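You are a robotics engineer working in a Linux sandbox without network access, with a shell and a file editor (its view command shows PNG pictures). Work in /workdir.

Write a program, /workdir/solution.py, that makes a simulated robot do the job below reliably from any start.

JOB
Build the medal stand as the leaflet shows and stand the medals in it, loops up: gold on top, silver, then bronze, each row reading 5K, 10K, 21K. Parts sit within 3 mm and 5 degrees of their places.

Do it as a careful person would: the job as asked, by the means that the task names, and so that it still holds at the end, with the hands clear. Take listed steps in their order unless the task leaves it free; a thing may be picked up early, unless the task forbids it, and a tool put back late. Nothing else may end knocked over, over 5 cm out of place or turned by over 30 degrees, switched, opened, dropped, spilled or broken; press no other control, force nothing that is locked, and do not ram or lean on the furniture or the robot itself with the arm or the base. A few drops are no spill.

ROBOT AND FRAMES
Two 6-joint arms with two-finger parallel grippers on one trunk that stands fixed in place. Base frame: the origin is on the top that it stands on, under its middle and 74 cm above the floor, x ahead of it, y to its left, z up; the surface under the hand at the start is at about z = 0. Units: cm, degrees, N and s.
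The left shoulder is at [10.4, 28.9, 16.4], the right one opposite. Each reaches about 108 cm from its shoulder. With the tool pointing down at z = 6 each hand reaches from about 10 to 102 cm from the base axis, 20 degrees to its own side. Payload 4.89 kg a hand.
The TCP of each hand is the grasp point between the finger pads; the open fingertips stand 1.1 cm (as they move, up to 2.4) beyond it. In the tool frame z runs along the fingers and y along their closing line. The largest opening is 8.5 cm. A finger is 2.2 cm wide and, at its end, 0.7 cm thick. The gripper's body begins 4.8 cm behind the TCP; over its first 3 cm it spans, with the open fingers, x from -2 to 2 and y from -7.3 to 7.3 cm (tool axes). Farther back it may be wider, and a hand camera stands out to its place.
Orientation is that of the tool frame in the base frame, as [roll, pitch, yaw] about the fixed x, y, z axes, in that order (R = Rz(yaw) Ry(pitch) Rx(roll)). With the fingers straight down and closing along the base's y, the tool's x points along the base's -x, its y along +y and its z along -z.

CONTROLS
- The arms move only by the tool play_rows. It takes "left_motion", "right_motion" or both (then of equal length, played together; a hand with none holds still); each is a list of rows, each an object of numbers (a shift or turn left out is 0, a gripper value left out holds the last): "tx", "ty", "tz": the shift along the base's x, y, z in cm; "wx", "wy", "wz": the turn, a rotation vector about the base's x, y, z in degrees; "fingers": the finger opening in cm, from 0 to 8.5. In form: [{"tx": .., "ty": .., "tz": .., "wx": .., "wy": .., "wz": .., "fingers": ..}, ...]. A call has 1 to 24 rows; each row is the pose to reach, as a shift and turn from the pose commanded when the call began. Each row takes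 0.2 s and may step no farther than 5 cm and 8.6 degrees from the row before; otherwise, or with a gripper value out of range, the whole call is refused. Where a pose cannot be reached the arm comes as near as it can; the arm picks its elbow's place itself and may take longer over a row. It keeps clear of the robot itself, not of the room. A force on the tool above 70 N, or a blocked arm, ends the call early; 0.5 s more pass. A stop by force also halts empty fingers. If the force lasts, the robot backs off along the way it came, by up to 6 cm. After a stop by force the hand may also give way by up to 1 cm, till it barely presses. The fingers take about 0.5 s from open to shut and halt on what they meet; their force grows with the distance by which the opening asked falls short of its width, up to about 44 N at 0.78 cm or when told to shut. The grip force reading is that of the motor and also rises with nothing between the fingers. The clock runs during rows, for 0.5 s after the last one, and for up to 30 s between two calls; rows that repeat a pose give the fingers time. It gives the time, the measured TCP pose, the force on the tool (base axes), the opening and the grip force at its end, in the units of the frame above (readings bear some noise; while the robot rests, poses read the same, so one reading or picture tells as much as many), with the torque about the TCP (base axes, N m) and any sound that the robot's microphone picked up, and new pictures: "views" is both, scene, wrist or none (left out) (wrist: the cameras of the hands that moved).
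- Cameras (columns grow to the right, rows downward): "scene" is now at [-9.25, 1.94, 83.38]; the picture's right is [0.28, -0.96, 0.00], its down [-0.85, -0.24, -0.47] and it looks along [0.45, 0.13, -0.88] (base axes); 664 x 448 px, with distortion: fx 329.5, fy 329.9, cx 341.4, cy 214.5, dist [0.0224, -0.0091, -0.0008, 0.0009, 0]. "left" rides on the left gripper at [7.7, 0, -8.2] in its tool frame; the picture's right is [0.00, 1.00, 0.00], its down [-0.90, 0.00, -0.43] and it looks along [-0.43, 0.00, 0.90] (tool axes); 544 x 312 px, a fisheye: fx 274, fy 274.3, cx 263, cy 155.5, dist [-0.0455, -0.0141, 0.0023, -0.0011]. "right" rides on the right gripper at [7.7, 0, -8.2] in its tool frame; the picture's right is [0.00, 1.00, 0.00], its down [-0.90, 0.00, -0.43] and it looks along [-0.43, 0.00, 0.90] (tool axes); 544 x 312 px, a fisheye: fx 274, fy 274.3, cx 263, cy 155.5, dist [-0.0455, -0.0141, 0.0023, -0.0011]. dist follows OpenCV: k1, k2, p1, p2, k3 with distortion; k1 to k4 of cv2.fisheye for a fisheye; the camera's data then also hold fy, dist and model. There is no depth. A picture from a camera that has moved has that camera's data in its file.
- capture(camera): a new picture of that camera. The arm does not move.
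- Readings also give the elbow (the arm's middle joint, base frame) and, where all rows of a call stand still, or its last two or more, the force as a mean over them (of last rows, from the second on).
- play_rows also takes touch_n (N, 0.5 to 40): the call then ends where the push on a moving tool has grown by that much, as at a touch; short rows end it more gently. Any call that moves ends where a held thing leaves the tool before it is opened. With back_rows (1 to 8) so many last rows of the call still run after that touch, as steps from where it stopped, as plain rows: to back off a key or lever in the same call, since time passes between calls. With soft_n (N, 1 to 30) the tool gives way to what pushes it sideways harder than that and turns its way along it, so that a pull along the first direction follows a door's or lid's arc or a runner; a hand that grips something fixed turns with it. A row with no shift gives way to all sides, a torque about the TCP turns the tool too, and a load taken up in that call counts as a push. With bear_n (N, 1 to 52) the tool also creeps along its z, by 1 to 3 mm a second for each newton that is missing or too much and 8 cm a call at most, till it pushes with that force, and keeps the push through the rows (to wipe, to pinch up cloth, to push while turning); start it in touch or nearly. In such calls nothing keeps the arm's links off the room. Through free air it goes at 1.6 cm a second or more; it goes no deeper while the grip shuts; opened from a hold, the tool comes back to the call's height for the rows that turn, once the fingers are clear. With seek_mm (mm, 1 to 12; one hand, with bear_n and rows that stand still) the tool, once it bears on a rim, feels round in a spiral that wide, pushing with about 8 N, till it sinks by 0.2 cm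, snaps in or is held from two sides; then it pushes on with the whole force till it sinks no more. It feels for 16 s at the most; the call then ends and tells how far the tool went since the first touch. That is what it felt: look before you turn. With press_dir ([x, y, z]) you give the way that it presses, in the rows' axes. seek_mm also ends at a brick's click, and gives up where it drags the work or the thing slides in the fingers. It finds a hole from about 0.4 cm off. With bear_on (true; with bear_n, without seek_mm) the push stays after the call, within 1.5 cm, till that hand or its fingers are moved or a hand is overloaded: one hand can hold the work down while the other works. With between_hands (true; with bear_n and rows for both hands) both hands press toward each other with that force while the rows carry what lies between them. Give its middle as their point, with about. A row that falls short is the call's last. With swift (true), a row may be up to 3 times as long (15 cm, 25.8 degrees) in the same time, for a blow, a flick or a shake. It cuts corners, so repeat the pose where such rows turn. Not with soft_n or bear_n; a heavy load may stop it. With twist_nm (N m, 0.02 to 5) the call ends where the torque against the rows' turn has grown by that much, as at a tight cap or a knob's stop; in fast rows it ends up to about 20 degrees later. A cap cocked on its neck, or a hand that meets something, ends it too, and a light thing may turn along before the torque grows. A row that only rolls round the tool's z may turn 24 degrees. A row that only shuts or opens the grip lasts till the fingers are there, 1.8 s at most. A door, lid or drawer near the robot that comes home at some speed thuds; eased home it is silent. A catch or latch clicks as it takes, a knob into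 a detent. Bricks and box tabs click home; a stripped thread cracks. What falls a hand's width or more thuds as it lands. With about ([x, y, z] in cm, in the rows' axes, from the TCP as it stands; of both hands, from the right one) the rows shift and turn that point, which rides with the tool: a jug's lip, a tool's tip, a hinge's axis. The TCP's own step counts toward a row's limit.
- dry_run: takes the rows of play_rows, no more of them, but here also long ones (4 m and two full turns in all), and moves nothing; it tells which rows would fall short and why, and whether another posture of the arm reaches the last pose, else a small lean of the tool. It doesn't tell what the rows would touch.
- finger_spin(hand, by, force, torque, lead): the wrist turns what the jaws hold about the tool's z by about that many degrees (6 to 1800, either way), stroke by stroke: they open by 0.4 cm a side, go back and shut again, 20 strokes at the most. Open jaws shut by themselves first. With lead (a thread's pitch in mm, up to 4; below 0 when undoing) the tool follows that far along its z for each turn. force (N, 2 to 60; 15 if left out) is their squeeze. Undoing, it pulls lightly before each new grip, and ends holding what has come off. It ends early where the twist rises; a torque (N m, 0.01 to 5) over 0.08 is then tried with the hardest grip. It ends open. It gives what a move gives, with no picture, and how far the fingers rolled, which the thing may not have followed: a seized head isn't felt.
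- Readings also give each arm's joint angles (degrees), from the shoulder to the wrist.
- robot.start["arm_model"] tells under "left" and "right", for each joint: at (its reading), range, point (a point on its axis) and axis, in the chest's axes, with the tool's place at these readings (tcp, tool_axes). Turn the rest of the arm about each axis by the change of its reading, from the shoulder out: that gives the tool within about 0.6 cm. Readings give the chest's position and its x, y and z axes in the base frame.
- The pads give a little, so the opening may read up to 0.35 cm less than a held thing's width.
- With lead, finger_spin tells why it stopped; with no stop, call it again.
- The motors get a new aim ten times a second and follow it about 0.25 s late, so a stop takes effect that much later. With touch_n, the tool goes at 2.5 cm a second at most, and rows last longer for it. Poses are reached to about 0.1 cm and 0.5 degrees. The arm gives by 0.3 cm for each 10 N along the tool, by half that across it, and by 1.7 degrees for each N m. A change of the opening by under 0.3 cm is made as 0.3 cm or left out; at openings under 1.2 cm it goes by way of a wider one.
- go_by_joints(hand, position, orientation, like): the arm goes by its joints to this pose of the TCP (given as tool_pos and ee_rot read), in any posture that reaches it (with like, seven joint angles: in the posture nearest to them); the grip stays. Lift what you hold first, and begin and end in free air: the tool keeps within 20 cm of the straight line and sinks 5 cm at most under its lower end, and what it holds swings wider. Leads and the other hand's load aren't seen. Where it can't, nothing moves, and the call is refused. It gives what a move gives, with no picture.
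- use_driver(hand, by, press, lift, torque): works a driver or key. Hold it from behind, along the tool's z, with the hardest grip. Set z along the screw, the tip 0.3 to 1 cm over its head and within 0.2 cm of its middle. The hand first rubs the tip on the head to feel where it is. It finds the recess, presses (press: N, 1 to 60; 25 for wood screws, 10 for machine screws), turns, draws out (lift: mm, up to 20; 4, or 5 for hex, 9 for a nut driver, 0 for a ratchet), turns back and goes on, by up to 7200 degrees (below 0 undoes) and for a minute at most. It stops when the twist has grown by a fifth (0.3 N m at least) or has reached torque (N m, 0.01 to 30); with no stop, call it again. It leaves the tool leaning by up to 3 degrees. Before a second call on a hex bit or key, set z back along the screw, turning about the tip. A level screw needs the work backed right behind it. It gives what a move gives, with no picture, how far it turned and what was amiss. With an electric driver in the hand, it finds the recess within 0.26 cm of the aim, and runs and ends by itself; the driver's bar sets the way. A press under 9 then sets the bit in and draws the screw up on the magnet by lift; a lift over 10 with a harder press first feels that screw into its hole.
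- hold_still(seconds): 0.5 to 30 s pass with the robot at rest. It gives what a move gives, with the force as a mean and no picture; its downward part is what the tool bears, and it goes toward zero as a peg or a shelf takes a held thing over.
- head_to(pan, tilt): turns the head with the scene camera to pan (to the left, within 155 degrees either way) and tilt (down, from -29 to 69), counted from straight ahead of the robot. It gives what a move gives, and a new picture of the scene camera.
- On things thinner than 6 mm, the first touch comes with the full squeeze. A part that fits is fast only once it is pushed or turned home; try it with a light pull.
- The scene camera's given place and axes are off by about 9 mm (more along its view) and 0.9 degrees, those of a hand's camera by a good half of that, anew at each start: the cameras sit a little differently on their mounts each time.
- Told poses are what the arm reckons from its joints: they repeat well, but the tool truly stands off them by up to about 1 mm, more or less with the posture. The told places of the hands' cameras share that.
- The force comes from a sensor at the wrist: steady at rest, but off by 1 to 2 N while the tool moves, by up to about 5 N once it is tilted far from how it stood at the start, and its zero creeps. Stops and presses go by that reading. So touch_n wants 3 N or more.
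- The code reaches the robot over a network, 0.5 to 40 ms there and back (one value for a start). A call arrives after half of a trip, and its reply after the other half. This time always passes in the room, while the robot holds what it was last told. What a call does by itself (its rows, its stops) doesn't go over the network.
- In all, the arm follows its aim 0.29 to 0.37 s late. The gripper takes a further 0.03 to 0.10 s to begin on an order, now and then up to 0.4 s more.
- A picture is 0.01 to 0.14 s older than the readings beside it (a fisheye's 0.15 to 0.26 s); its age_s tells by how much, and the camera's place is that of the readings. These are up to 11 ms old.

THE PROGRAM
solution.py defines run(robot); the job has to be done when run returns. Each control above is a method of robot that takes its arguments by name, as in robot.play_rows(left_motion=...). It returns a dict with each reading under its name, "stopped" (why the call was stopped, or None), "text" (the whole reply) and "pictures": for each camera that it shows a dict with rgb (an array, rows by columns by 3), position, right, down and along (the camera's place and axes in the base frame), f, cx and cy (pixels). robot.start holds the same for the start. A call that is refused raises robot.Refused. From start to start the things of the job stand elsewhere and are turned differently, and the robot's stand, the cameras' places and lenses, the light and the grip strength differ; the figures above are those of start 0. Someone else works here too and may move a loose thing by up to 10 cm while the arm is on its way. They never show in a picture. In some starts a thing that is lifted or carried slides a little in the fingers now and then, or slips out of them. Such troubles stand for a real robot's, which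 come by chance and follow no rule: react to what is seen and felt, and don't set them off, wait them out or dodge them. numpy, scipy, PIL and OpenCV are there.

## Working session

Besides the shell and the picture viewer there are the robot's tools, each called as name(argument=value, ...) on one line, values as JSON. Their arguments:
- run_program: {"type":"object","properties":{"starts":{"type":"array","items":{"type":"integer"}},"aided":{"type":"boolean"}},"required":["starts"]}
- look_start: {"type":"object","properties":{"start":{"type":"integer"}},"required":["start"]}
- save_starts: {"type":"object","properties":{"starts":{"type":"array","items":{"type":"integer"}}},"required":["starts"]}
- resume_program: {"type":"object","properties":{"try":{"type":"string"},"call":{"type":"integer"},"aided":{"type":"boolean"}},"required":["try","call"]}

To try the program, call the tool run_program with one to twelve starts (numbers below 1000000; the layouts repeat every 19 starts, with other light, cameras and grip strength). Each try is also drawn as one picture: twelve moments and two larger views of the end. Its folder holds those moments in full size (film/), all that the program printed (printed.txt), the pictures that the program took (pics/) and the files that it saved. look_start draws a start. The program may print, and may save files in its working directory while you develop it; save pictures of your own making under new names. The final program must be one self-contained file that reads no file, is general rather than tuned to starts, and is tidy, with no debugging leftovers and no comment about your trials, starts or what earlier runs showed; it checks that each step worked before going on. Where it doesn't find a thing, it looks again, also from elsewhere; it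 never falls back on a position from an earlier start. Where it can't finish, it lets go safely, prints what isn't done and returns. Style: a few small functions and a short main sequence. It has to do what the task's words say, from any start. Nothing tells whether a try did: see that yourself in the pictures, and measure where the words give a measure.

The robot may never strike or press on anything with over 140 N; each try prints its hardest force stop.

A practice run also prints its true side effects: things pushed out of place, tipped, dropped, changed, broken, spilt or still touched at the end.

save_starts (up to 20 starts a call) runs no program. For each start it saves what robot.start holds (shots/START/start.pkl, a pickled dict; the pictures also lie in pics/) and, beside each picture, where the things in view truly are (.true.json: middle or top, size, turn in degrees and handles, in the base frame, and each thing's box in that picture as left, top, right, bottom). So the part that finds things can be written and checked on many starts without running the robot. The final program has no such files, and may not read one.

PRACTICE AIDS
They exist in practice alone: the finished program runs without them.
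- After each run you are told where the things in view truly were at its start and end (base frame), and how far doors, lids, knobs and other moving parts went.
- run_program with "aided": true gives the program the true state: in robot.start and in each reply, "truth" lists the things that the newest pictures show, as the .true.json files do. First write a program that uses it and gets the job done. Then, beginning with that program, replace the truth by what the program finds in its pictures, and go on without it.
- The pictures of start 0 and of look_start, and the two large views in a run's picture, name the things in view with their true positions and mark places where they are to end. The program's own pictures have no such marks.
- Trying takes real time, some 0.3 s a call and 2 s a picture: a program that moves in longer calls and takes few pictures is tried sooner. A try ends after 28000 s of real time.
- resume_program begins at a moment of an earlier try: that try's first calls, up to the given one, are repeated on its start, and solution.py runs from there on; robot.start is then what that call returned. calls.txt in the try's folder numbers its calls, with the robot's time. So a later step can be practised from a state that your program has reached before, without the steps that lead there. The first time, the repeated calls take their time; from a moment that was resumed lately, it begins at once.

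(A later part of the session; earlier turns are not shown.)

```bash
cd /workdir && cat src/5_find.py src/6_fallen.py
```

```text
# ---------------------------------------------------------------- finding

TINTS = {'walnut': ((-0.85, 0.26, 0.18), (0.35, 0.07, 0.08)), 'oak': ((-0.45, 0.22, 0.37), (0.3, 0.06, 0.09)),
         'teak': ((-1, 0.35, 0.42), (0.5, 0.08, 0.13)), 'grey': ((-1.1, -0.04, -0.09), (0.45, 0.07, 0.08)),
         'print': ((-0.9, 0.25, 0.3), (0.5, 0.13, 0.2)), 'green': ((-1.2, -0.2, 0.45), (0.8, 0.13, 0.35))}


def likeness(shot, points, colour):
    mean, spread = TINTS[colour]
    return np.exp(-(((shot.tints(points) - mean) / spread) ** 2).sum(1) / 2)


def colour_map(shots, colour, z):
    """How well the table's places, at a height, show a colour in the shots."""
    points = flat_grid(z)
    weights = np.array([shot.sees(points) / norm(points - shot.T[:3, 3], axis=1) ** 2 for shot in shots])
    votes = weights * [likeness(shot, points, colour) for shot in shots]
    return np.float32(votes.sum(0) / (weights.sum(0) + 2e-5)).reshape(TABLE.shape[:2])


def candidates(shape, shots, yaws=np.arange(0, 360, 3)):
    """Places on the table where the colours suit a shape, the best first."""
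    maps = {key: colour_map(shots, *key) for key in {(patch[0], patch[5]) for patch in shape.patches}}
    span, scores = np.arange(-42, 43) * GRID, []
    for yaw in yaws:
        u, v = np.moveaxis(np.stack(np.meshgrid(span, span, indexing='ij'), -1) @ flat(0, 0, 0, yaw)[:2, :2], -1, 0)
        kernels = dict.fromkeys(maps, 0)
        for colour, x, y, length, width, z, weight in shape.patches:
            inside = np.clip(np.minimum(length / 2 - abs(u - x), width / 2 - abs(v - y)) / GRID + 0.5, 0, 1)
            kernels[colour, z] += weight * inside / inside.sum()
        scores.append(sum(cv2.filter2D(maps[key], -1, np.float32(kernels[key]), borderType=cv2.BORDER_CONSTANT) for key in maps))
    score, turn = np.max(scores, 0).ravel(), yaws[np.argmax(scores, 0)].ravel()
    while score.max() > 0.03:
        T = flat(*flat_grid(0)[score.argmax()], turn[score.argmax()])
        yield T
        x, y, _ = np.abs(apply(inv(T), flat_grid(0)).T)
        score[(x < shape.length * 0.7) & (y < shape.thickness * 0.7)] = 0


def fit_best(thing, places, shots, things, **options):
    """Fits a thing from each of some places, and leaves it where it matches best."""
    tried, arm, mount = [], shots[0].arm, shots[0].arm.mount
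    for thing.place in places:
        arm.mount = mount
        tried.append((fit(thing, shots, things, **options), thing.place, arm.mount))
    match, thing.place, arm.mount = max(tried, key=lambda result: result[0])
    return match


def turns(T, count):
    return [T @ flat(0, 0, 0, yaw) for yaw in np.arange(count) * 360 / count]


def locate(cell, thing, shots):
    """Finds a thing that stands on the table; tells how well it matches."""
    count = {RAIL: 1, MEDAL_RACK: 4}.get(thing.shape, 2)
    others = [t.T for t in cell.things if t.shape is thing.shape and t is not thing]
    best = 0, thing.place
    for T in itertools.islice(candidates(thing.shape, shots), 5):
        if all(norm((inv(other) @ T)[:2, 3] / (12, 1.8)) > 1 for other in others):
            match = fit_best(thing, turns(T, count), shots, cell.things, reach=9)
            best = max(best, (match, thing.place), key=lambda result: result[0])
            if match > 0.65:
                break
    thing.place = best[1]
    print(' locate', thing.name, round(best[0], 2), thing.place[:2, 3].round(1))
    return best[0]


def centre_camera(arm, shots):
    """Shifts the camera on its mount till the two fingers mirror each other in its pictures."""
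    across, reach = np.arange(-150, 151) * 0.02, np.arange(75)
    pads = np.array([(1.1, y, z) for z in fingertips(arm.width) - np.arange(0.5, 3.3, 0.2) for y in across])
    shade = np.median([np.log(shot.colours(apply(shot.tool, pads)).sum(1)).reshape(-1, len(across)) for shot in shots], 0)
    middle = min(range(90, 211), key=lambda i: np.abs(shade[:, i + reach] - shade[:, i - reach]).mean())
    arm.mount = flat(0, -across[middle]) @ arm.mount


def look_over(cell, arm, base, shift):
    """Pictures of the table by one hand; closer ones of the base tell how its camera sits."""
    cell.things = [Thing('unseen', Shape(oblong(40, 27), 150), flat(60, 0))]
    cell.use(arm)
    shots = [cell.shoot(arm) for x, y in ((30, 55), (30, 25), (52, 10), (30, -5))
             if cell.go(arm, flat(x + shift, shift - arm.inward * y, 48) @ pose(turn=15 * Y) @ DOWN, 1.2)]
    place = next(candidates(BASE, shots), None) if shots else None
    if place is None:
        return []
    cell.things = [base]
    joints = arm.joints(flat(*place[:2, 3], 26) @ DOWN)
    shots += [cell.shoot(arm) for spin in (120, 0, -120) if cell.go(arm, arm.body(np.r_[joints[:5], spin])[0])]
    centre_camera(arm, shots)
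    match = fit_best(base, turns(place, 2), shots, cell.things, reach=20, mount_leeway=MOUNT)
    print('base', len(shots), round(match, 2))
    return shots if match > 0.8 else []


def survey(cell, kit):
    """Finds the things on the table, looking again from elsewhere as long as one is missing."""
    for shift in (0, 4, -4):
        by_hand = [look_over(cell, arm, kit.base, shift) for arm in cell.arms[::-1]]
        shots = sum(by_hand, [])
        if all(by_hand):
            cell.walls[1] = max(69, kit.base.T[1, 3] + 70)
            cell.things = [kit.base] + [Thing('leaflet', LEAFLET, T) for T in
                                        itertools.islice(candidates(LEAFLET, shots, np.arange(-60, 61, 3)), 1)]
            for thing in [kit.side_rack, kit.medal_rack] + kit.rails:
                cell.things += [t for t in kit.all if t.rests_on(thing)]
                if locate(cell, thing, shots) < 0.6:
                    break
            else:
                return
    raise Trouble('not all things were found')


def find_moved(cell, thing):
    """Finds afresh a thing on the table that may have been moved; tells whether it was."""
    spot = thing.middle
    for first in (0, 90, 45):
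        shots = cell.views(spot, 14, 42, (first, first + 180))
        if shots and locate(cell, thing, shots) > 0.5:
            return norm(thing.middle - spot) > 0.4
    raise Trouble(f'the {thing.name} was not found again')


SEATED = (0.03, 0.1, 0.03, 0.3, 0.1, 0.5)


def look_at(cell, shot, thing):
    """Measures afresh a thing that should be in view, and what it rests on; tells whether that is still there."""
    root, before = thing.root, thing.root.place
    root.place = flat(*root.T[:2, 3], 0, yaw_of(root.T))
    match = fit(root, [shot], cell.things)
    print('  look', root.name, round(match, 2), (root.place - before)[:3, 3].round(2))
    if match < 0.28 or norm((root.place - before)[:3, 3]) > 1:
        root.place = before
        return False
    if thing is not root and thing.shape is RAIL:
        fit(thing, [shot], cell.things, SEATED, 3)
    return True


# ---------------------------------------------------------------- reading medals

METALS = {'gold': (0.25, 1.3), 'silver': (-0.03, -0.04), 'bronze': (0.54, 0.68)}
GLYPHS = {'0': [(0, 76), (-24, 55), (-24, -55), (0, -76), (24, -55), (24, 55), (0, 76)],
          '1': [(-28, 50), (0, 75), (0, -75)],
          '2': [(-25, 45), (0, 76), (25, 45), (-25, -73), (33, -73)],
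          '5': [(28, 74), (-22, 74), (-25, 10), (5, 25), (25, 0), (25, -55), (0, -76), (-26, -50)],
          'K': [(0, 72), (0, -84), (0, -21), (52, 72), (20, 9), (55, -84)]}
DISC = np.float32(norm(np.mgrid[-22:23, -22:23], axis=0) < 21.5)
FACE_DOTS, TEXT_DOTS = np.argwhere(DISC[::2, ::2]).T * 2, np.mgrid[11:30, 7:38].reshape(2, -1)


def lettering(text, places, ring):
    """A picture, a millimetre to the pixel, of glyphs at these places within a ring."""
    page = cv2.circle(np.zeros((450, 450), np.float32), (225, 225), ring, 1, 8)
    for glyph, x in zip(text, places):
        cv2.polylines(page, [np.int32(GLYPHS[glyph]) * (1, -1) + (225 + x, 225)], False, 1, 22)
    return cv2.GaussianBlur(cv2.resize(page, (45, 45), interpolation=cv2.INTER_AREA), (0, 0), 0.9)


PRINTS = {MEDALS['5K']: lettering('5K', (-49, 20), 202), MEDALS['10K']: lettering('10K', (-89, -17, 55), 195),
          MEDALS['21K']: lettering('21K', (-84, 6, 56), 190)}


def hub(shape):
    """The middle of a shape, leaving out a medal's loop."""
    return (shape.height - 0.7 * (shape in PRINTS)) / 2 * Z


def face_points(shape, poses, shot, dots):
    """For a medal at each of some poses: the places of some dots of its print on the near face, and whether that face shows."""
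    eye = inv(poses) @ shot.T[:, 3]
    side, (rows, columns) = np.sign(eye[:, 1:2]), dots
    own = np.stack(np.broadcast_arrays(side * (22 - columns) / 10, 0.2 * side, (22 - rows) / 10), -1) + hub(shape)
    return own @ poses[:, :3, :3].transpose(0, 2, 1) + poses[:, None, :3, 3], np.abs(eye[:, 1]) > 0.25 * norm(eye[:, :3], axis=1)


def print_match(shape, poses, shot, dots=FACE_DOTS):
    """How well a shot shows a medal's print at each of some poses, up to 1."""
    points, shows = face_points(shape, poses, shot, dots)
    pixels = np.float32(shot.project(points.reshape(-1, 3))).reshape(len(poses), -1, 2)
    ink, page = cv2.remap(shot.ink, pixels, None, cv2.INTER_LINEAR), PRINTS[shape][tuple(dots)]
    return shows * (ink * (page - page.mean())).mean(1) / np.sqrt(page.var() * (ink.var(1) + 0.0004))


def metal_gaps(shape, T, shots):
    """How far the colour of a medal's face is from that of each metal."""
    tints = [shot.tints(face_points(shape, T[None], shot, TEXT_DOTS)[0][0]) for shot in shots]
    return norm((np.median(np.vstack(tints), 0)[1:] - list(METALS.values())) * (1, 0.4), axis=1)


def jiggled(poses, pivot, spread):
    """The poses, each shifted and turned about a pivot at random, in its own axes."""
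    steps, moves = RANDOM.normal(size=(len(poses), 6)) * spread, np.tile(np.eye(4), (len(poses), 1, 1))
    moves[:, :3, :3] = Rotation.from_rotvec(steps[:, 3:], degrees=True).as_matrix()
    moves[:, :3, 3] = steps[:, :3] + pivot - moves[:, :3, :3] @ pivot
    return poses @ moves


def climb(score, poses, pivot, spread, rounds=14):
    """The best score, and its pose, that ever smaller random steps from the best of some poses lead to."""
    for turn in range(rounds):
        poses = poses[np.argsort(-score(poses))[:20]]
        poses = np.r_[poses, jiggled(np.resize(poses, (240, 4, 4)), pivot, np.multiply(spread, 0.85 ** turn))]
    scores = score(poses)
    return scores.max(), poses[scores.argmax()]


def read_medals(cell, kit):
    """Tells each medal's metal by its colour and its race by its print."""
    rack, kinds = kit.medal_rack, list(itertools.product(METALS, MEDALS))
    for turn in (0, 15, -15):
        shots = cell.views(apply(rack.T, (2.5, 0, 3)), 19, 19, yaw_of(rack.T) + turn + np.array([180, 0]))
        if not shots or fit_best(rack, turns(rack.T, 2), shots, cell.things) < 0.4:
            find_moved(cell, rack)
            continue
        near = np.array([flat(x, 0, z) for x in np.linspace(-0.3, 0.3, 9) for z in np.linspace(-0.3, 0.3, 9)])
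        races = np.array([[max(print_match(shape, t.T @ near, shot, TEXT_DOTS).max() for shot in shots) for shape in PRINTS]
                          for t in kit.medals])
        metals = np.array([metal_gaps(t.shape, t.T, shots) for t in kit.medals])
        chosen = linear_sum_assignment(np.repeat(metals, 3, 1) - np.tile(races, 3))[1]
        print('medals', len(shots), chosen, races[range(9), chosen % 3].round(2), (races.argmax(1) == chosen % 3).all())
        if races[range(9), chosen % 3].min() > 0.55:
            for thing, kind in zip(kit.medals, chosen):
                thing.name, thing.shape = '%s %s medal' % kinds[kind], MEDALS[kinds[kind][1]]
            return
    raise Trouble('the medals could not be told apart')


# ---------------------------------------------------------------- finding fallen parts

ANYHOW = (1, 1, 1, 10, 10, 10)
SLANTS = [pose(turn=slant * flat(0, 0, 0, bearing)[:3, 0])
          for slant, count in ((0, 1), (35, 4), (50, 6), (60, 8)) for bearing in np.arange(count) * 180 / count]


def print_spots(shape, shot, distances):
    """Poses at which a medal, at one of these distances, would look like something in a shot; and how much."""
    best, which, looks = np.zeros(shot.ink.shape), np.zeros(shot.ink.shape, int), []
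    for far, slant in itertools.product(distances, SLANTS):
        scale = shot.lens['f'] / far / 10
        half, mask = int(22 * scale), None
        for R in (slant @ spin for spin in turns(pose(), 24)):
            warp, size = np.c_[scale * R[:2, :2], half - scale * R[:2, :2] @ (22, 22)], (2 * half + 1,) * 2
            if mask is None:
                mask = cv2.warpAffine(DISC, warp, size)
                mask /= mask.sum()
                spread = cv2.filter2D(shot.ink ** 2, -1, mask) - cv2.filter2D(shot.ink, -1, mask) ** 2 + 0.0004
            page = cv2.warpAffine(PRINTS[shape], warp, size)
            page -= (page * mask).sum()
            match = cv2.filter2D(shot.ink, -1, page * mask) / np.sqrt(spread * (page ** 2 * mask).sum())
            which[match > best], best = len(looks), np.maximum(best, match)
            looks.append((far, R))
    for _ in range(8):
        row, column = map(int, np.unravel_index(best.argmax(), best.shape))
        (far, R), mirror = looks[which[row, column]], np.diag([1, 1, -1, 1])
        yield best[row, column], [shot.toward((column, row)) @ flat(0, 0, far * stretch) @ slanted @ pose(turn=90 * X) @ pose(-hub(shape))
                                  for slanted in (R, mirror @ R @ mirror) for stretch in np.linspace(0.75, 1.25, 120)]
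        cv2.circle(best, (column, row), 15, 0, -1)


def medal_guesses(cell, medal, shots, spot):
    """Sets of poses to start from, for a medal that shows in some shots."""
    known, found = np.array([apply(t.T, hub(t.shape)) for t in cell.things if t.shape in PRINTS]), []
    for shot in shots:
        for match, poses in print_spots(medal.shape, shot, norm(shot.T[:3, 3] - spot) * np.array([0.74, 0.87, 1.03, 1.22])):
            pixel = shot.project([apply(poses[0], hub(medal.shape))])
            if norm(shot.project(known) - pixel, axis=1).min() > 8:
                gaps = metal_gaps(medal.shape, poses[60], [shot])
                found.append((match - gaps[list(METALS).index(medal.name.split()[0])], np.array(poses)))
    return [poses for poses, in best_first(found)[:6]]


def medal_match(cell, medal, poses, shots):
    """Puts a medal where its print shows best, starting from some poses; tells how well two shots agree on that."""
    def matches(poses):
        return np.sort([print_match(medal.shape, poses, shot) for shot in shots], 0)
    pivot = hub(medal.shape)
    poses = np.r_[poses, jiggled(np.resize(poses, (720, 4, 4)), pivot, (0.07, 0.07, 0.07, 6, 6, 6))]
    medal.place = climb(lambda poses: (np.maximum(matches(poses), 0) ** 3).sum(0), poses, pivot, (0.15, 0.15, 0.15, 7, 7, 7))[1]
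    clearest = max(shots, key=lambda shot: print_match(medal.shape, medal.T[None], shot))
    is_other = any(t.shape in PRINTS and t is not medal and norm(t.middle - medal.middle) < 1 for t in cell.things)
    is_metal = list(METALS)[metal_gaps(medal.shape, medal.T, [clearest]).argmin()] in medal.name
    return matches(medal.T[None])[-2:].mean() * (is_metal and not is_other and medal.middle[2] > -0.3)


def body_points(shape):
    """Points that fill a shape made of boxes."""
    return np.vstack([apply(middle, list(itertools.product(*((np.arange(count) + 0.5) / count * 2 * h - h
                                                             for h, count in zip(half, np.ceil(half * 1.4))))))
                      for middle, half in shape.boxes])


def colour_guesses(cell, part, shots, spot):
    """Poses at which a part would fill the space that shows its colour from all sides."""
    size, corner = (90, 90, 26), spot * (1, 1, 0) - (27, 27, -0.2)
    points, body = np.indices(size).reshape(3, -1).T * GRID + corner, body_points(part.shape) - hub(part.shape)
    alike = np.array([likeness(shot, points, part.shape.colour) for shot in shots])
    likely = np.flatnonzero((alike > 0.2).sum(0) > 1)
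    seen = np.array([shot.sees(points[likely], cell.boxes(part)) for shot in shots])
    votes = np.zeros(len(points))
    votes[likely] = (seen.sum(0) > 1) * np.exp((seen * np.log(alike[:, likely] + 0.03)).sum(0) / np.maximum(seen.sum(0), 1))

    def filled(poses):
        cells = (body @ poses[:, :3, :3].transpose(0, 2, 1) + poses[:, None, :3, 3] - corner) / GRID
        return map_coordinates(votes.reshape(size), np.moveaxis(cells, 2, 0), order=1).mean(1)
    for _ in range(5 if votes.any() else 0):
        poses = np.tile(np.eye(4), (30000, 1, 1))
        poses[:, :3, :3] = Rotation.from_quat(RANDOM.normal(size=(len(poses), 4))).as_matrix()
        poses[:, :3, 3] = RANDOM.choice(points, len(poses), p=votes ** 3 / (votes ** 3).sum())
        T = climb(filled, poses, 0 * X, (1.2, 0.8, 1.2, 9, 9, 9), 22)[1]
        yield [T @ pose(turn=roll * X) @ pose(-hub(part.shape)) for roll in (np.arange(0, 360, 45) if part.shape is RAIL else [0])]


def edge_match(cell, part, poses, shots):
    """Puts a part where its edges show best, starting from some poses; tells how well they do."""
    match = fit_best(part, poses, shots, cell.things, leeway=ANYHOW, reach=9)
    if part.shape is PLATE:
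        low, high = (np.mean([shot.tints(apply(part.T, np.linspace((-4, 0, z), (4, 0, z), 40)))[:, 1] for shot in shots]) for z in (0.8, 2.6))
        if low > high:
            part.place = part.place @ pose(PLATE.height * Z, 180 * Y)
    return match * (part.middle[2] > -0.2)


def find_near(cell, part, spot, expected):
    """Looks for a fallen part round a spot on the table, and at some poses where it may well be."""
    guesses, match = (medal_guesses, medal_match) if part.shape in PRINTS else (colour_guesses, edge_match)
    holder = min(cell.things, key=lambda t: norm(t.middle - spot) + 1000 * (t.shape not in (BASE, MEDAL_RACK)))
    part.place, tried = UNSEEN, []

    def score(poses, shots):
        return match(cell, part, poses, shots) + 0.2 * (part.home is not None and norm(part.T - part.home.at(0)) < 0.8)
    shots = cell.views(spot, 20, 23, yaw_of(holder.T) + np.arange(4) * 90) + cell.views(spot, 4, 34, [180])
    if len(shots) < 2:
        return False
    for poses in [T[None] for T in expected] + list(guesses(cell, part, shots, spot)):
        tried.append((score(poses, shots), part.place))
    print(' wide', len(shots), [(round(float(m), 2), T[:3, 3].round(1).tolist()) for m, T in tried])
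    for first, T in sorted(tried, key=lambda result: -result[0])[:2]:
        if first > 0.4:
            part.place = T
            facing, distance = np.degrees(np.arctan2(T[1, 1], T[0, 1])), 10 + part.shape.length / 2
            closer = cell.views(part.middle, distance, distance + 4, facing + np.array([-25, 25, 155, 205]))
            second = score(T[None], closer if len(closer) > 2 else closer + shots)
            print(' close', len(closer), round(second, 2), part.middle.round(2), part.T[2, :3].round(2))
            if second > 0.55:
                return True
    part.place = UNSEEN
    return False
```

```bash
cd /workdir && cat src/7_handle.py
```

```text
# ---------------------------------------------------------------- choosing grips

HOVER, LIFT, SNUG, SLANT = 7, 3, 0.25, 5


class Grip:
    """A tool pose in a part's frame, from where the fingertips are; the width that it holds; how awkward it is."""

    def __init__(self, tips, width, cost):
        self.T, self.width, self.cost = tips @ flat(0, 0, -fingertips(width)), width, cost
        self.opening = width + (0.8 if 2 < width < 3 else 1.2)

    def balls(self):
        return moved_balls(self.T, np.r_[finger_balls(self.width), finger_balls(self.opening), HAND_BALLS])


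def face_grips(shape):
    for (i, (x, z, angle)), tilt, flip in itertools.product(enumerate(shape.holds), (0, 12, -12, 24, -24, 36, -36), (0, 180)):
        tips = pose((x, 0, z), angle * Y) @ flat(0, 0, 1.1 * abs(np.sin(np.radians(tilt))), flip) @ pose(turn=tilt * Y) @ DOWN
        yield Grip(tips, shape.thickness, abs(tilt) / 30 + 0.5 * (i > 0))


def rim_grips(shape):
    tilts = (0,) if shape is SIDE else (0, 25, -25, 50, -50)
    for (x, z, angle, width), face, tilt, flip in itertools.product(shape.pinches, (90, -90), tilts, (90, -90)):
        tips = pose((x, 0, z), -angle * Y) @ pose(turn=face * X) @ flat(0, 0, 0, flip) @ pose(turn=tilt * Y)
        beyond = min(shape.thickness / 2, 0.8) / np.cos(np.radians(tilt)) - 1.1 * abs(np.tan(np.radians(tilt)))
        yield Grip(tips @ flat(0, 0, beyond), width, 0.5 + abs(tilt) / 25 + abs(x) / 8)


def backed(T, distance=HOVER):
    return T @ flat(0, 0, -distance)


def room_at(cell, arm, part, T, grip, *others):
    """The room that an arm has to hold a part at this pose or the others, and to come and go."""
    tool = T @ grip.T
    poses = [tool, backed(tool), raised(tool, HOVER)] + [other @ grip.T for other in others]
    room = -1 if tool[2, 2] > -0.3 else cell.clearance(arm, [arm.joints(P) for P in poses], part=part)
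    if room > 0:
        fingers = np.vstack([moved_balls(backed(tool, back), finger_balls(opening))
                             for back, opening in ((0, grip.width), (0, grip.opening), (1.5, grip.opening), (3, grip.opening))])
        room = min(room, 1 + 5 * box_gap(fingers, cell.boxes(part)), 3 + 6 * (fingers[:, 2] - fingers[:, 3]).min())
    return min(room, 1.5)


def picks(cell, part):
    """The arms and grips with which a part can be taken up, and their room."""
    found = [(room_at(cell, arm, part, part.T, grip), arm, grip) for arm in cell.arms
             for grip in (*face_grips(part.shape), *rim_grips(part.shape))]
    return best_first((room - grip.cost - cell.doubt(part, arm), arm, grip, room) for room, arm, grip in found if room > 0)


def landings(cell, part, seat, options):
    """Those of some arms and grips that can put a part in a seat, each with the way round that it goes in."""
    yaws = (0,) if any(t.holder is part for t in cell.things) else seat.yaws
    found = [(min(room, room_at(cell, arm, part, seat.at(yaw), grip, entry(part, seat.at(yaw)))), arm, grip, yaw)
             for arm, grip, room in options for yaw in yaws if grip.width == part.shape.thickness]
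    return best_first((room - grip.cost - cell.doubt(part, arm) + 0.3 * (arm is cell.active) - yaw / 900, arm, grip, yaw)
                      for room, arm, grip, yaw in found if room > 0)


def hover(seat, yaw, grip):
    return raised(seat.at(yaw) @ grip, seat.depth + 3)


def entry(part, T):
    """The pose in which a part enters its seat: a side dips its tall end, a little short of the slot's end."""
    end = part.shape.length / 2
    return T @ flat(end - 0.4, 0) @ pose(turn=SLANT * Y) @ flat(-end, 0) if part.shape is SIDE else T


def carry(cell, arm, part, grip, start, goal):
    """The route by which an arm would carry a part in a grip."""
    return cell.route(arm, start, goal, cell.load(part, grip), part=part)


def direct_ways(cell, part, seat):
    """Arms, grips and ways round by which one hand can take a part to a seat, with the poses on the way."""
    for arm, grip, yaw in landings(cell, part, seat, picks(cell, part))[:12]:
        route = carry(cell, arm, part, grip.T, raised(part.T @ grip.T, LIFT), hover(seat, yaw, grip.T))
        if route:
            yield arm, grip, yaw, thinned(route[0], 18) + [entry(part, seat.at(yaw)) @ grip.T, raised(seat.at(yaw) @ grip.T, -0.6)]


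def second_grips(cell, giver, part, grip, seat):
    """The grips by which the other hand could take a part over and seat it, with the way round."""
    free = [(cell.other(giver), second, 1.5) for second in face_grips(part.shape) if ball_gap(second.balls(), grip.balls()) > 0.2]
    return landings(cell, part, seat, free)[:8]


def meetings(cell, giver, part, grip, seat):
    """Poses in the air where the other hand can take a part over, with its grip and the way round for the seat."""
    for taker, second, yaw in second_grips(cell, giver, part, grip, seat):
        between, level, found = grip.T[:3, 2] + second.T[:3, 2] + 1e-6, pose(-hub(part.shape)), []
        axis = np.cross(between, -Z)
        level = pose(turn=axis / norm(axis) * np.degrees(np.arctan2(norm(axis), -between[2]))) @ level
        for x, y, z, spin in itertools.product((32, 46), (-18, 0, 18), (22, 34), range(0, 360, 20)):
            T = flat(x, y, z, spin) @ level
            giving, taking = ([arm.joints(P) for P in (T @ G, backed(T @ G))] for arm, G in ((giver, grip.T), (taker, second.T)))
            room = cell.clearance(giver, giving, cell.load(part, grip.T), part=part)
            if room > 0.5:
                room = min(room, cell.clearance(taker, taking, partner=np.vstack(giver.body(giving[0])[1:]), part=part), 3)
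                found.append((room - np.abs(np.array([giving[0], taking[0]])[:, 3:5]).max() / 30 - z / 20, T, room))
        for T, room in best_first(found)[:4]:
            if room > 0.5 and carry(cell, taker, part, second.T, T @ second.T, hover(seat, yaw, second.T)):
                yield T, second, yaw


def ways(cell, part, seat):
    """The direct ways, then those with a change of hands, which have no way round as yet."""
    yield from direct_ways(cell, part, seat)
    firsts = ((giver, grip) for giver, grip, _ in picks(cell, part) if second_grips(cell, giver, part, grip, seat))
    for giver, grip in itertools.islice(firsts, 12):
        if any(carry(cell, giver, part, grip.T, raised(part.T @ grip.T, LIFT), T @ grip.T)
               for T, _, _ in meetings(cell, giver, part, grip, seat)):
            yield giver, grip, None, []


def free_spots(cell, part, attitude=np.eye(4)):
    """Seats on the bare table with room for a part in some attitude, those in the middle of it first."""
    boxes, found = cell.boxes(part), []
    attitude = raised(attitude, -apply(attitude, [corner + side * part.shape.thickness * Y
                                                  for corner in part.shape.corners for side in (-0.5, 0.5)])[:, 2].min())
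    for x, y, yaw in itertools.product(range(16, 57, 5), cell.walls[1] - np.arange(20, 121, 5), range(0, 180, 30)):
        T = flat(x, y, 0, yaw) @ attitude
        balls = outline_balls(part.shape, T)
        if balls[:, 0].min() > 10 and balls[:, 0].max() < 62 and box_gap(balls, boxes) > (2 if part.shape is RAIL else 6) \
                and min(norm(balls[:, :2] - arm.foot[:2], axis=1).min() for arm in cell.arms) > 16:
            found.append((-norm((x - 35, y)), Seat(None, T)))
    return [seat for seat, in best_first(found)]


# ---------------------------------------------------------------- handling parts

def grasp(arm, part, grip):
    """Shuts the hovering hand on a part, or comes back empty."""
    goal, on_rim = part.T @ grip.T, grip.width != part.shape.thickness
    stretch = fingertips(grip.width) - fingertips(grip.opening)
    stopped = arm.move(backed(goal, 1.5), step=1, rest=0, touch_n=6) or \
        arm.move(backed(goal, -(stretch + 0.25) * on_rim), step=0.15 if on_rim else 0.4, touch_n=4)
    short = -(inv(goal) @ arm.T)[2, 3]
    if short < 0.6:
        if on_rim:
            arm.move(backed(goal, short + stretch - 0.03 if stopped else -0.15), rest=1)
        arm.play([arm.T] * 2, 0)
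    print(' take', round(short, 2), arm.width)
    if abs(arm.width - grip.width) > 0.27 + grip.width / 30:
        arm.play([arm.T] * 2, grip.opening)
        arm.move(backed(arm.T), step=1.5)
        raise Astray('the fingers did not get hold of it')
    off = inv(goal) @ arm.T
    part.place, part.holder, part.fallen, arm.gripped = inv(grip.T @ flat(off[0, 3], 0, off[2, 3])), arm, False, arm.width


def let_go(arm, opening):
    arm.gripped = 0
    arm.play([arm.T] * 2, opening)
    arm.move(backed(arm.T), step=1.5, rest=0)


def reach(cell, part, options):
    """Brings a hand over a part by the first of these ways that is open."""
    for arm, grip, yaw, onward in options:
        cell.use(arm)
        if cell.go(arm, backed(part.T @ grip.T), grip.opening) and arm.can_play([part.T @ grip.T] + onward):
            return arm, grip, yaw


def take_up(cell, part, seat):
    """Takes up a part in a way that leads to a seat, following it if it was moved; returns that way, if there is one."""
    sure = part.fallen
    for _ in range(4):
        try:
            way = reach(cell, part, ways(cell, part, seat))
            if not way:
                return None
            arm, grip, yaw = way
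            print(part.name, arm.name, turn_of(grip.T @ DOWN).round(), grip.width, yaw)
            if part.fallen or look_at(cell, cell.shoot(arm), part) or sure:
                grasp(arm, part, grip)
                arm.move(raised(arm.T, LIFT), step=0.6, rest=0)
                return way
        except Astray:
            cell.failures[part, cell.active] += 1
            if sure:
                break
        sure = not find_moved(cell, part.root)
    part.lose()
    raise Astray(f'the {part.name} is not where it was')


def hand_over(cell, giver, part, grip, seat):
    """Passes a part to the other hand; returns that arm, its grip and the way round for the seat."""
    taker = cell.other(giver)
    for T, second, yaw in itertools.islice(meetings(cell, giver, part, grip, seat), 10):
        cell.park(taker)
        if cell.go(giver, T @ grip.T):
            before = part.place
            m = fit(part, [cell.shoot(giver)], cell.things, (0.1, 0.1, 0.1, 4, 4, 4))
            print(' in hand', round(m, 2), (inv(before) @ part.place)[:3, 3].round(2), turn_of(inv(before) @ part.place).round(1), T[:3, 3].round(), turn_of(second.T @ DOWN).round())
            if cell.go(taker, backed(part.T @ second.T), second.opening) and taker.can_play([part.T @ second.T]):
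                grasp(taker, part, second)
                let_go(giver, grip.opening)
                cell.use(taker)
                return taker, second, yaw
    raise Astray('the hands could not meet')


def feel(arm, part, T, rim):
    """Lowers the held part from above a rim toward a pose; tells how far above that pose it touches."""
    goal = T @ inv(part.place)
    below = rim + 0.4 - (arm.T - goal)[2, 3]
    if below > -0.5:
        arm.play(line(arm.T, raised(arm.T, max(below, 0.2)), 0.7) + [raised(goal, rim + 0.4)] * 2)
    elif arm.move(raised(goal, rim + 0.6), step=0.4, touch_n=5):
        return (arm.T - goal)[2, 3]
    if not arm.move(raised(goal, -0.6), step=0.12, rest=1, touch_n=3.5):
        raise Astray('there is nothing under it')
    return (arm.T - goal)[2, 3]


def feel_round(arm, part, T, depth, nudges, snug):
    """Feels the held part into a slot near a pose, allowing for a slide in the fingers; tells whether it went in."""
    heights = {(0, 0): feel(arm, part, T, depth)}
    if heights[0, 0] > snug:
        slid = feel(arm, part, T @ flat(0.45, 0.45), heights[0, 0] + depth) - depth
        print(' slid', round(slid, 2))
        if apply(part.T, part.shape.corners)[:, 2].max() - slid < apply(arm.T, fingertips(arm.width) * Z)[2]:
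            raise Astray('something is in the way')
        if slid > 0.15:
            part.put(raised(part.T, -slid), arm)
            heights = {(0, 0): feel(arm, part, T, depth)}
    best = (0, 0)
    while heights[best] > snug and len(heights) < min(len(nudges), 9):
        nudge = min((n for n in nudges if n not in heights), key=lambda n: norm(np.subtract(n, best)) + 0.1 * norm(n))
        heights[nudge] = feel(arm, part, T @ flat(*nudge), depth)
        if heights[nudge] < max(snug, heights[best] - 0.25):
            best = nudge
    print(' insert', {k: round(float(v), 2) for k, v in heights.items()})
    if heights[best] > snug and feel(arm, part, T @ flat(*best), depth) > snug:
        arm.play([arm.T] * 3, bear_n=8, seek_mm=7, press_dir=[0, 0, -1])
        print(' seek', (inv(T) @ part.T)[:3, 3].round(2))
    return -0.7 < (part.T - T)[2, 3] <= snug


NUDGES = [(x * 0.12, y * 0.12) for y in (0, -1, 1, -2, 2) for x in (0, -1, 1, -2, 2)]


def grip_lower(arm, part, distance):
    """Takes a new hold, lower down, on a part that stands."""
    T = part.T
    arm.play([arm.T] * 2, arm.width + 0.6)
    arm.move(raised(arm.T, -distance), step=0.4, touch_n=4)
    arm.play([arm.T] * 2, 0)
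    part.put(T, arm)


def hook_in(arm, side, T, depth):
    """Dips a side's tall end into its slot, slides it to the slot's end and lays the side down.

    If the short end stays on the rim, the side turns in the fingers, and the hand has to turn further.
    """
    as_taken, corner = side.place, flat(side.shape.length / 2, 0)
    if not feel_round(arm, side, entry(side, T), depth, NUDGES[::5], 0.65):
        return False
    side.put(raised(side.T, (T - side.T @ corner)[2, 3]), arm)
    slid = (arm.T @ as_taken - side.T)[2, 3]
    if slid > 0.8:
        grip_lower(arm, side, slid)
    level = (T @ inv(side.place))[2, 3]
    for slant in (SLANT, 4, 4):
        arm.move(raised(arm.T, 0.3), rest=0)
        stop = arm.move(pose(T[:3, 0]) @ arm.T, step=0.1, rest=1, touch_n=4)
        hinge, pushed = flat(*(side.T @ corner)[:2, 3], T[2, 3], yaw_of(T)), pose(0.18 * T[:3, 0]) @ arm.T
        above = hinge @ pose(turn=-slant * Y) @ inv(hinge) @ pushed
        arm.play([pushed] + line(pushed, above, 0.15, 0.8) + line(above, raised(above, -0.9), 0.12), touch_n=12)
        print(' hook', bool(stop), *(inv(T @ corner) @ hinge)[:2, 3].round(2), round(arm.T[2, 3] - level, 2), turn_of(inv(T) @ side.T).round(1))
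        if arm.T[2, 3] < level + 0.18:
            return True
    return False


def insert(arm, part, T, depth):
    """Lowers the held part into its slot, or onto the table; tells whether it went in."""
    if not depth:
        return arm.move(raised(T @ inv(part.place), -2), step=0.3, touch_n=4)
    return hook_in(arm, part, T, depth) if part.shape is SIDE else feel_round(arm, part, T, depth, NUDGES, SNUG)


def put(cell, arm, part, opening, seat, yaw):
    """Carries the held part to its seat, following that if it was moved, and leaves it there."""
    sure = not seat.holder
    for _ in range(4):
        try:
            if not cell.go(arm, hover(seat, yaw, inv(part.place))):
                break
            if (seat.holder and look_at(cell, cell.shoot(arm), seat.holder) or sure) and insert(arm, part, seat.at(yaw), seat.depth):
                part.put(seat.at(0), seat.holder)
                return let_go(arm, opening)
        except Astray:
            pass
        arm.move(raised(arm.T, 4), step=0.8)
        if sure:
            break
        sure = not find_moved(cell, seat.holder.root)
    cell.failures[part, arm] += 1
    raise Astray(f'the {part.name} did not go in')


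def bring(cell, part, seat):
    """Moves a part to a seat; tells whether there was a way."""
    way = take_up(cell, part, seat)
    if way:
        arm, grip, yaw = way if way[2] is not None else hand_over(cell, way[0], part, way[1], seat)
        put(cell, arm, part, grip.opening, seat, yaw)
    return bool(way)


def free_hand(cell, arm):
    """Lays down what a hand still holds; from then on it counts as fallen."""
    part, arm.gripped = cell.held(arm), 0
    if part and arm.width > 0.15:
        cell.use(arm)
        grip = inv(part.place)
        attitude = pose(turn=np.sign(grip[1, 2]) * -90 * X) if abs(grip[1, 2]) > 0.5 else pose(turn=180 * X * (grip[2, 2] > 0))
        spots = (spot.at(yaw) @ grip for spot in free_spots(cell, part, attitude)[:60:3] for yaw in spot.yaws)
        any(cell.go(arm, raised(T, 3)) for T in spots)
        arm.move(raised(arm.T, -arm.T[2, 3]), step=0.5, touch_n=5)
        part.lose()
        let_go(arm, min(arm.width + 1.5, 8.5))
    elif part:
        part.lose()
        arm.move(raised(arm.T, max(0, 24 - arm.T[2, 3])), 1.2)
```

```bash
cd /workdir && cat src/8_job.py; cat dev/sm.py; cat dev/m1.py
```

```text
# ---------------------------------------------------------------- checking

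def shows_seated(cell, shot, part):
    """Whether a shot shows a part sitting where it was put."""
    place, base_place = part.place, part.root.place
    fit(part.root, [shot], [t for t in cell.things if t is not part], (0.3, 0.3, 0.2, 0.5, 0.5, 1), 4)
    seated = part.T
    if part.shape in PRINTS:
        match, T = climb(lambda poses: print_match(part.shape, poses, shot, TEXT_DOTS), seated[None], hub(part.shape), (0.1, 0, 0.1, 0, 4, 0), 10)
        good = match > 0.45 and norm(apply(T - seated, hub(part.shape))) < 0.4 and norm(turn_of(inv(seated) @ T)) < 4
    else:
        match, T = fit(part, [shot], cell.things, (0.3, 0.03, 0.5, 1, 6, 0.5), 4), part.T
        good = match > 0.45 and apply(T - seated, part.shape.corners)[:, 2].max() < 0.3
    print('  check', part.name, bool(good), round(match, 2), apply(inv(seated) @ T - np.eye(4), hub(part.shape)).round(2), turn_of(inv(seated) @ T).round(1))
    part.place, part.root.place = place, base_place
    return good


def check(cell, base, parts):
    """Looks whether parts sit well in the stand; those that are seen not to count as fallen."""
    looks = 0
    for bearing in (50, -50, 90, 0) if parts[0].shape is SIDE else (0, 22, -22, 0):
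        middles = np.array([part.middle for part in parts])
        reach = 14 + np.ptp(middles, axis=0).max() / 2
        for shot in cell.views(middles.mean(0), reach, reach + 3, [yaw_of(base.T) - 90 + bearing]):
            if look_at(cell, shot, base) or not find_moved(cell, base):
                parts, looks = [part for part in parts if not shows_seated(cell, shot, part)], looks + 1
        if not parts or looks == 3:
            break
    for part in parts if looks else ():
        part.lose()


def check_all(cell, kit):
    """Checks all that is in the stand; sides that carry rails are vouched for by those."""
    parts = [t for t in kit.all if t.root is kit.base and t is not kit.base]
    parts = [t for t in parts if t.shape is not SIDE or not any(rail in parts for rail in kit.rails)]
    if parts:
        check(cell, kit.base, parts)


# ---------------------------------------------------------------- the job

def leaflet_steps(kit):
    """The parts and their seats in the leaflet's order: sides, title plate, rails, then gold, silver and bronze."""
    base, medals = kit.base, {t.name: t for t in kit.medals}
    slots = sorted((Seat(base, flat(x, 1.5, 1, 90), 1, (0,)) for x in (-11, 11)), key=lambda seat: -seat.at(0)[0, 3])
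    return (list(zip(sorted(kit.sides, key=lambda side: -side.T[1, 3]), slots))
            + [(kit.plate, Seat(base, flat(0, -8.5, 1), 1))]
            + [(rail, Seat(base, flat(0, y, z), 1.4)) for rail, y, z in zip(kit.rails, (-3.5, 1.5, 6.5), (3.7, 6.7, 9.7))]
            + [(medals[f'{metal} {race} medal'], Seat(rail, flat(x, 0, 1.3), 1.5))
               for metal, rail in zip(METALS, kit.rails[::-1]) for race, x in zip(MEDALS, COLUMNS)])


def undone(steps):
    return [(part, seat) for part, seat in steps if part.holder is not seat.holder]


def can_bring_later(cell, steps, part, T, seat):
    """Whether one hand could bring a part from a pose on the table to its seat once these steps are done."""
    before = [(t, t.place, t.holder) for t in [part] + [earlier for earlier, _ in steps]]
    for earlier, its_seat in steps:
        earlier.put(its_seat.at(0), its_seat.holder)
    part.put(T, None)
    possible = any(direct_ways(cell, part, seat))
    for t, place, holder in before:
        t.place, t.holder = place, holder
    return possible


def set_aside(cell, steps, rail):
    """Moves a rail to a place on the table from where it can be brought to its seat; tells whether it found one."""
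    i = [part for part, _ in steps].index(rail)
    spots = (spot for spot in free_spots(cell, rail)
             if any(direct_ways(cell, rail, spot)) and can_bring_later(cell, steps[:i], rail, spot.at(0), steps[i][1]))
    return any(bring(cell, rail, spot) for spot in itertools.islice(spots, 3))


def lies_under(part, rail):
    x, y, z = apply(inv(rail.T), outline_balls(part.shape, part.T)[:, :3]).T
    return ((abs(x) < 13) & (abs(y) < 1.1) & (z < 0)).any()


def is_at(part, seat):
    return any(norm(apply(part.T - seat.at(yaw), part.shape.corners), axis=1).max() < 0.3 for yaw in seat.yaws)


def search(cell, kit, part, seat):
    """Looks for a fallen part: where it was lost, in the stand and the rack, then all over the table."""
    last = part.T
    expected = [last, seat.at(0)] + ([part.home.at(0)] if part.home else [])
    spots = [part.middle, kit.base.middle, kit.medal_rack.middle] + [np.array([34, cell.walls[1] - y, 0]) for y in (54, 86, 22, 118)]
    if any(find_near(cell, part, spot * (1, 1, 0) + 4 * Z, expected) for spot in spots):
        return True
    part.place = last
    return False


def retrieve(cell, kit, steps, part, seat):
    """Finds a fallen part and brings it to its seat, or out of the way till its turn; failing that, takes a rail off."""
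    rails = [rail for rail in kit.rails if rail.holder is kit.base]
    if search(cell, kit, part, seat):
        if is_at(part, seat):
            part.place, part.holder, part.fallen = seat.place, seat.holder, False
            return
        goals = [seat] * (undone(steps)[0][0] is part) + ([part.home] if part.home else free_spots(cell, part)[:12:4])
        if not any(lies_under(part, rail) for rail in rails) and any(bring(cell, part, goal) for goal in goals):
            return check_step(cell, kit, steps, part)
    rails = [rail for rail in rails if norm(part.middle - kit.base.middle) < 22]
    if not any(set_aside(cell, steps, rail) for rail in sorted(rails, key=lambda rail: abs(apply(inv(rail.T), part.middle)[1]))):
        raise Trouble(f'the {part.name} could not be got back')


def check_step(cell, kit, steps, part):
    if part.root is kit.base:
        check(cell, kit.base, [part])
    if not undone(steps):
        check_all(cell, kit)


def clear_the_way(cell, steps):
    """Sets aside a rail that the sides would cut off from the arms, if there is one."""
    return any(set_aside(cell, steps, rail) for i, (rail, seat) in enumerate(steps)
               if rail.shape is RAIL and not can_bring_later(cell, steps[:i], rail, rail.T, seat))


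def next_move(cell, kit, steps):
    part, seat = min(undone(steps), key=lambda step: not step[0].fallen)
    if part.fallen:
        retrieve(cell, kit, steps, part, seat)
    elif len(undone(steps)) < len(steps) or not clear_the_way(cell, steps):
        if not bring(cell, part, seat):
            raise Trouble(f'no hand can take the {part.name} to its place')
        check_step(cell, kit, steps, part)


def build(cell, kit, steps):
    """Goes through the steps; after a mishap it frees the hands and looks the stand over first."""
    mishap = None
    for _ in range(2 * len(steps) + 10):
        try:
            if mishap:
                for arm in cell.arms:
                    free_hand(cell, arm)
                check_all(cell, kit)
            if not undone(steps):
                return
            mishap = next_move(cell, kit, steps)
        except (Astray, Slipped) as trouble:
            print('MISHAP', trouble)
            mishap = trouble
    raise Trouble('too many things went wrong')


def run(robot):
    cell, kit, steps = Cell(robot), Kit(), None
    try:
        for arm in cell.arms:
            arm.move(raised(arm.T, max(0, 42 - arm.T[2, 3])), 1.2)
        survey(cell, kit)
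        read_medals(cell, kit)
        steps = leaflet_steps(kit)
        build(cell, kit, steps)
    except (Trouble, robot.Refused) as trouble:
        print(f'Stopped: {trouble}. Not in place:', ', '.join(part.name for part, _ in undone(steps)) if steps else 'all parts')
    for step, arm in itertools.product((free_hand, Cell.park), cell.arms):
        with contextlib.suppress(Trouble, robot.Refused):
            step(cell, arm)
"short summary of dbg logs: only what is unusual"
import sys,glob,re,pickle
for run in sorted(sum((glob.glob(f'/workdir/runs/{a}*') for a in sys.argv[1].split(',')),[])):
    out=[]; ways=[]
    for l in open(run+'/dbg.txt'):
        l=l.rstrip(); w=l.split()
        if len(w)<2: continue
        k=w[1]
        if k=='base' and float(w[-1])>0.85: continue
        if k=='locate' and float(re.search(r'(\d\.\d+) \[',l)[1])>0.6 and int(w[0])<80: continue
        if k=='medals' and l.endswith('True'): continue
        if k=='look':
            m=re.search(r'(\d\.\d+) \[(.*)\]',l)
            if float(m[1])>0.35 and max(abs(float(x)) for x in m[2].split())<0.3: continue
        if k=='take' and abs(float(w[2]))<0.15 and float(w[3])>0.3: continue
        if k=='insert' and l.count(':')==1 and abs(float(l.split(':')[1][:-1]))<0.2: continue
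        if k=='hook' and w[2]=='True' and abs(float(w[5]))<0.2: continue
        if k=='check' and 'True' in l: continue
        m=re.match(r'(\d+) (.*) (left|right) (\[.*\]) ([\d.]+) (\w+)',l)
        if m:
            ways.append(m[3][0]); last=re.sub(r' +',' ',l)
            if m[6]=='None': out.append(last); last=None
            continue
        if ways and last: out.append(last); last=None
        out.append(re.sub(r' +',' ',l)[:int(sys.argv[2]) if len(sys.argv)>2 else 170])
    try:
        E=pickle.load(open(run+'/log.pkl','rb'))['events']
        for n,name,kw,text in E:
            for l in text.split('\n'):
                if re.search('leant|blocked|out of reach|thud|left the tool|hardest',l) and 'hardest press' not in l: out.append(f'! {n} {l[:120]}')
    except Exception as e: out.append('no log')
    print('==',run.split('/')[-1],''.join(ways)); print('\n'.join(out)) if out else 0

_run = run
def run(robot):
    try:
        _run(Spy(robot))
    except Exception:
        print(traceback.format_exc())
    finally:
        dump()
```

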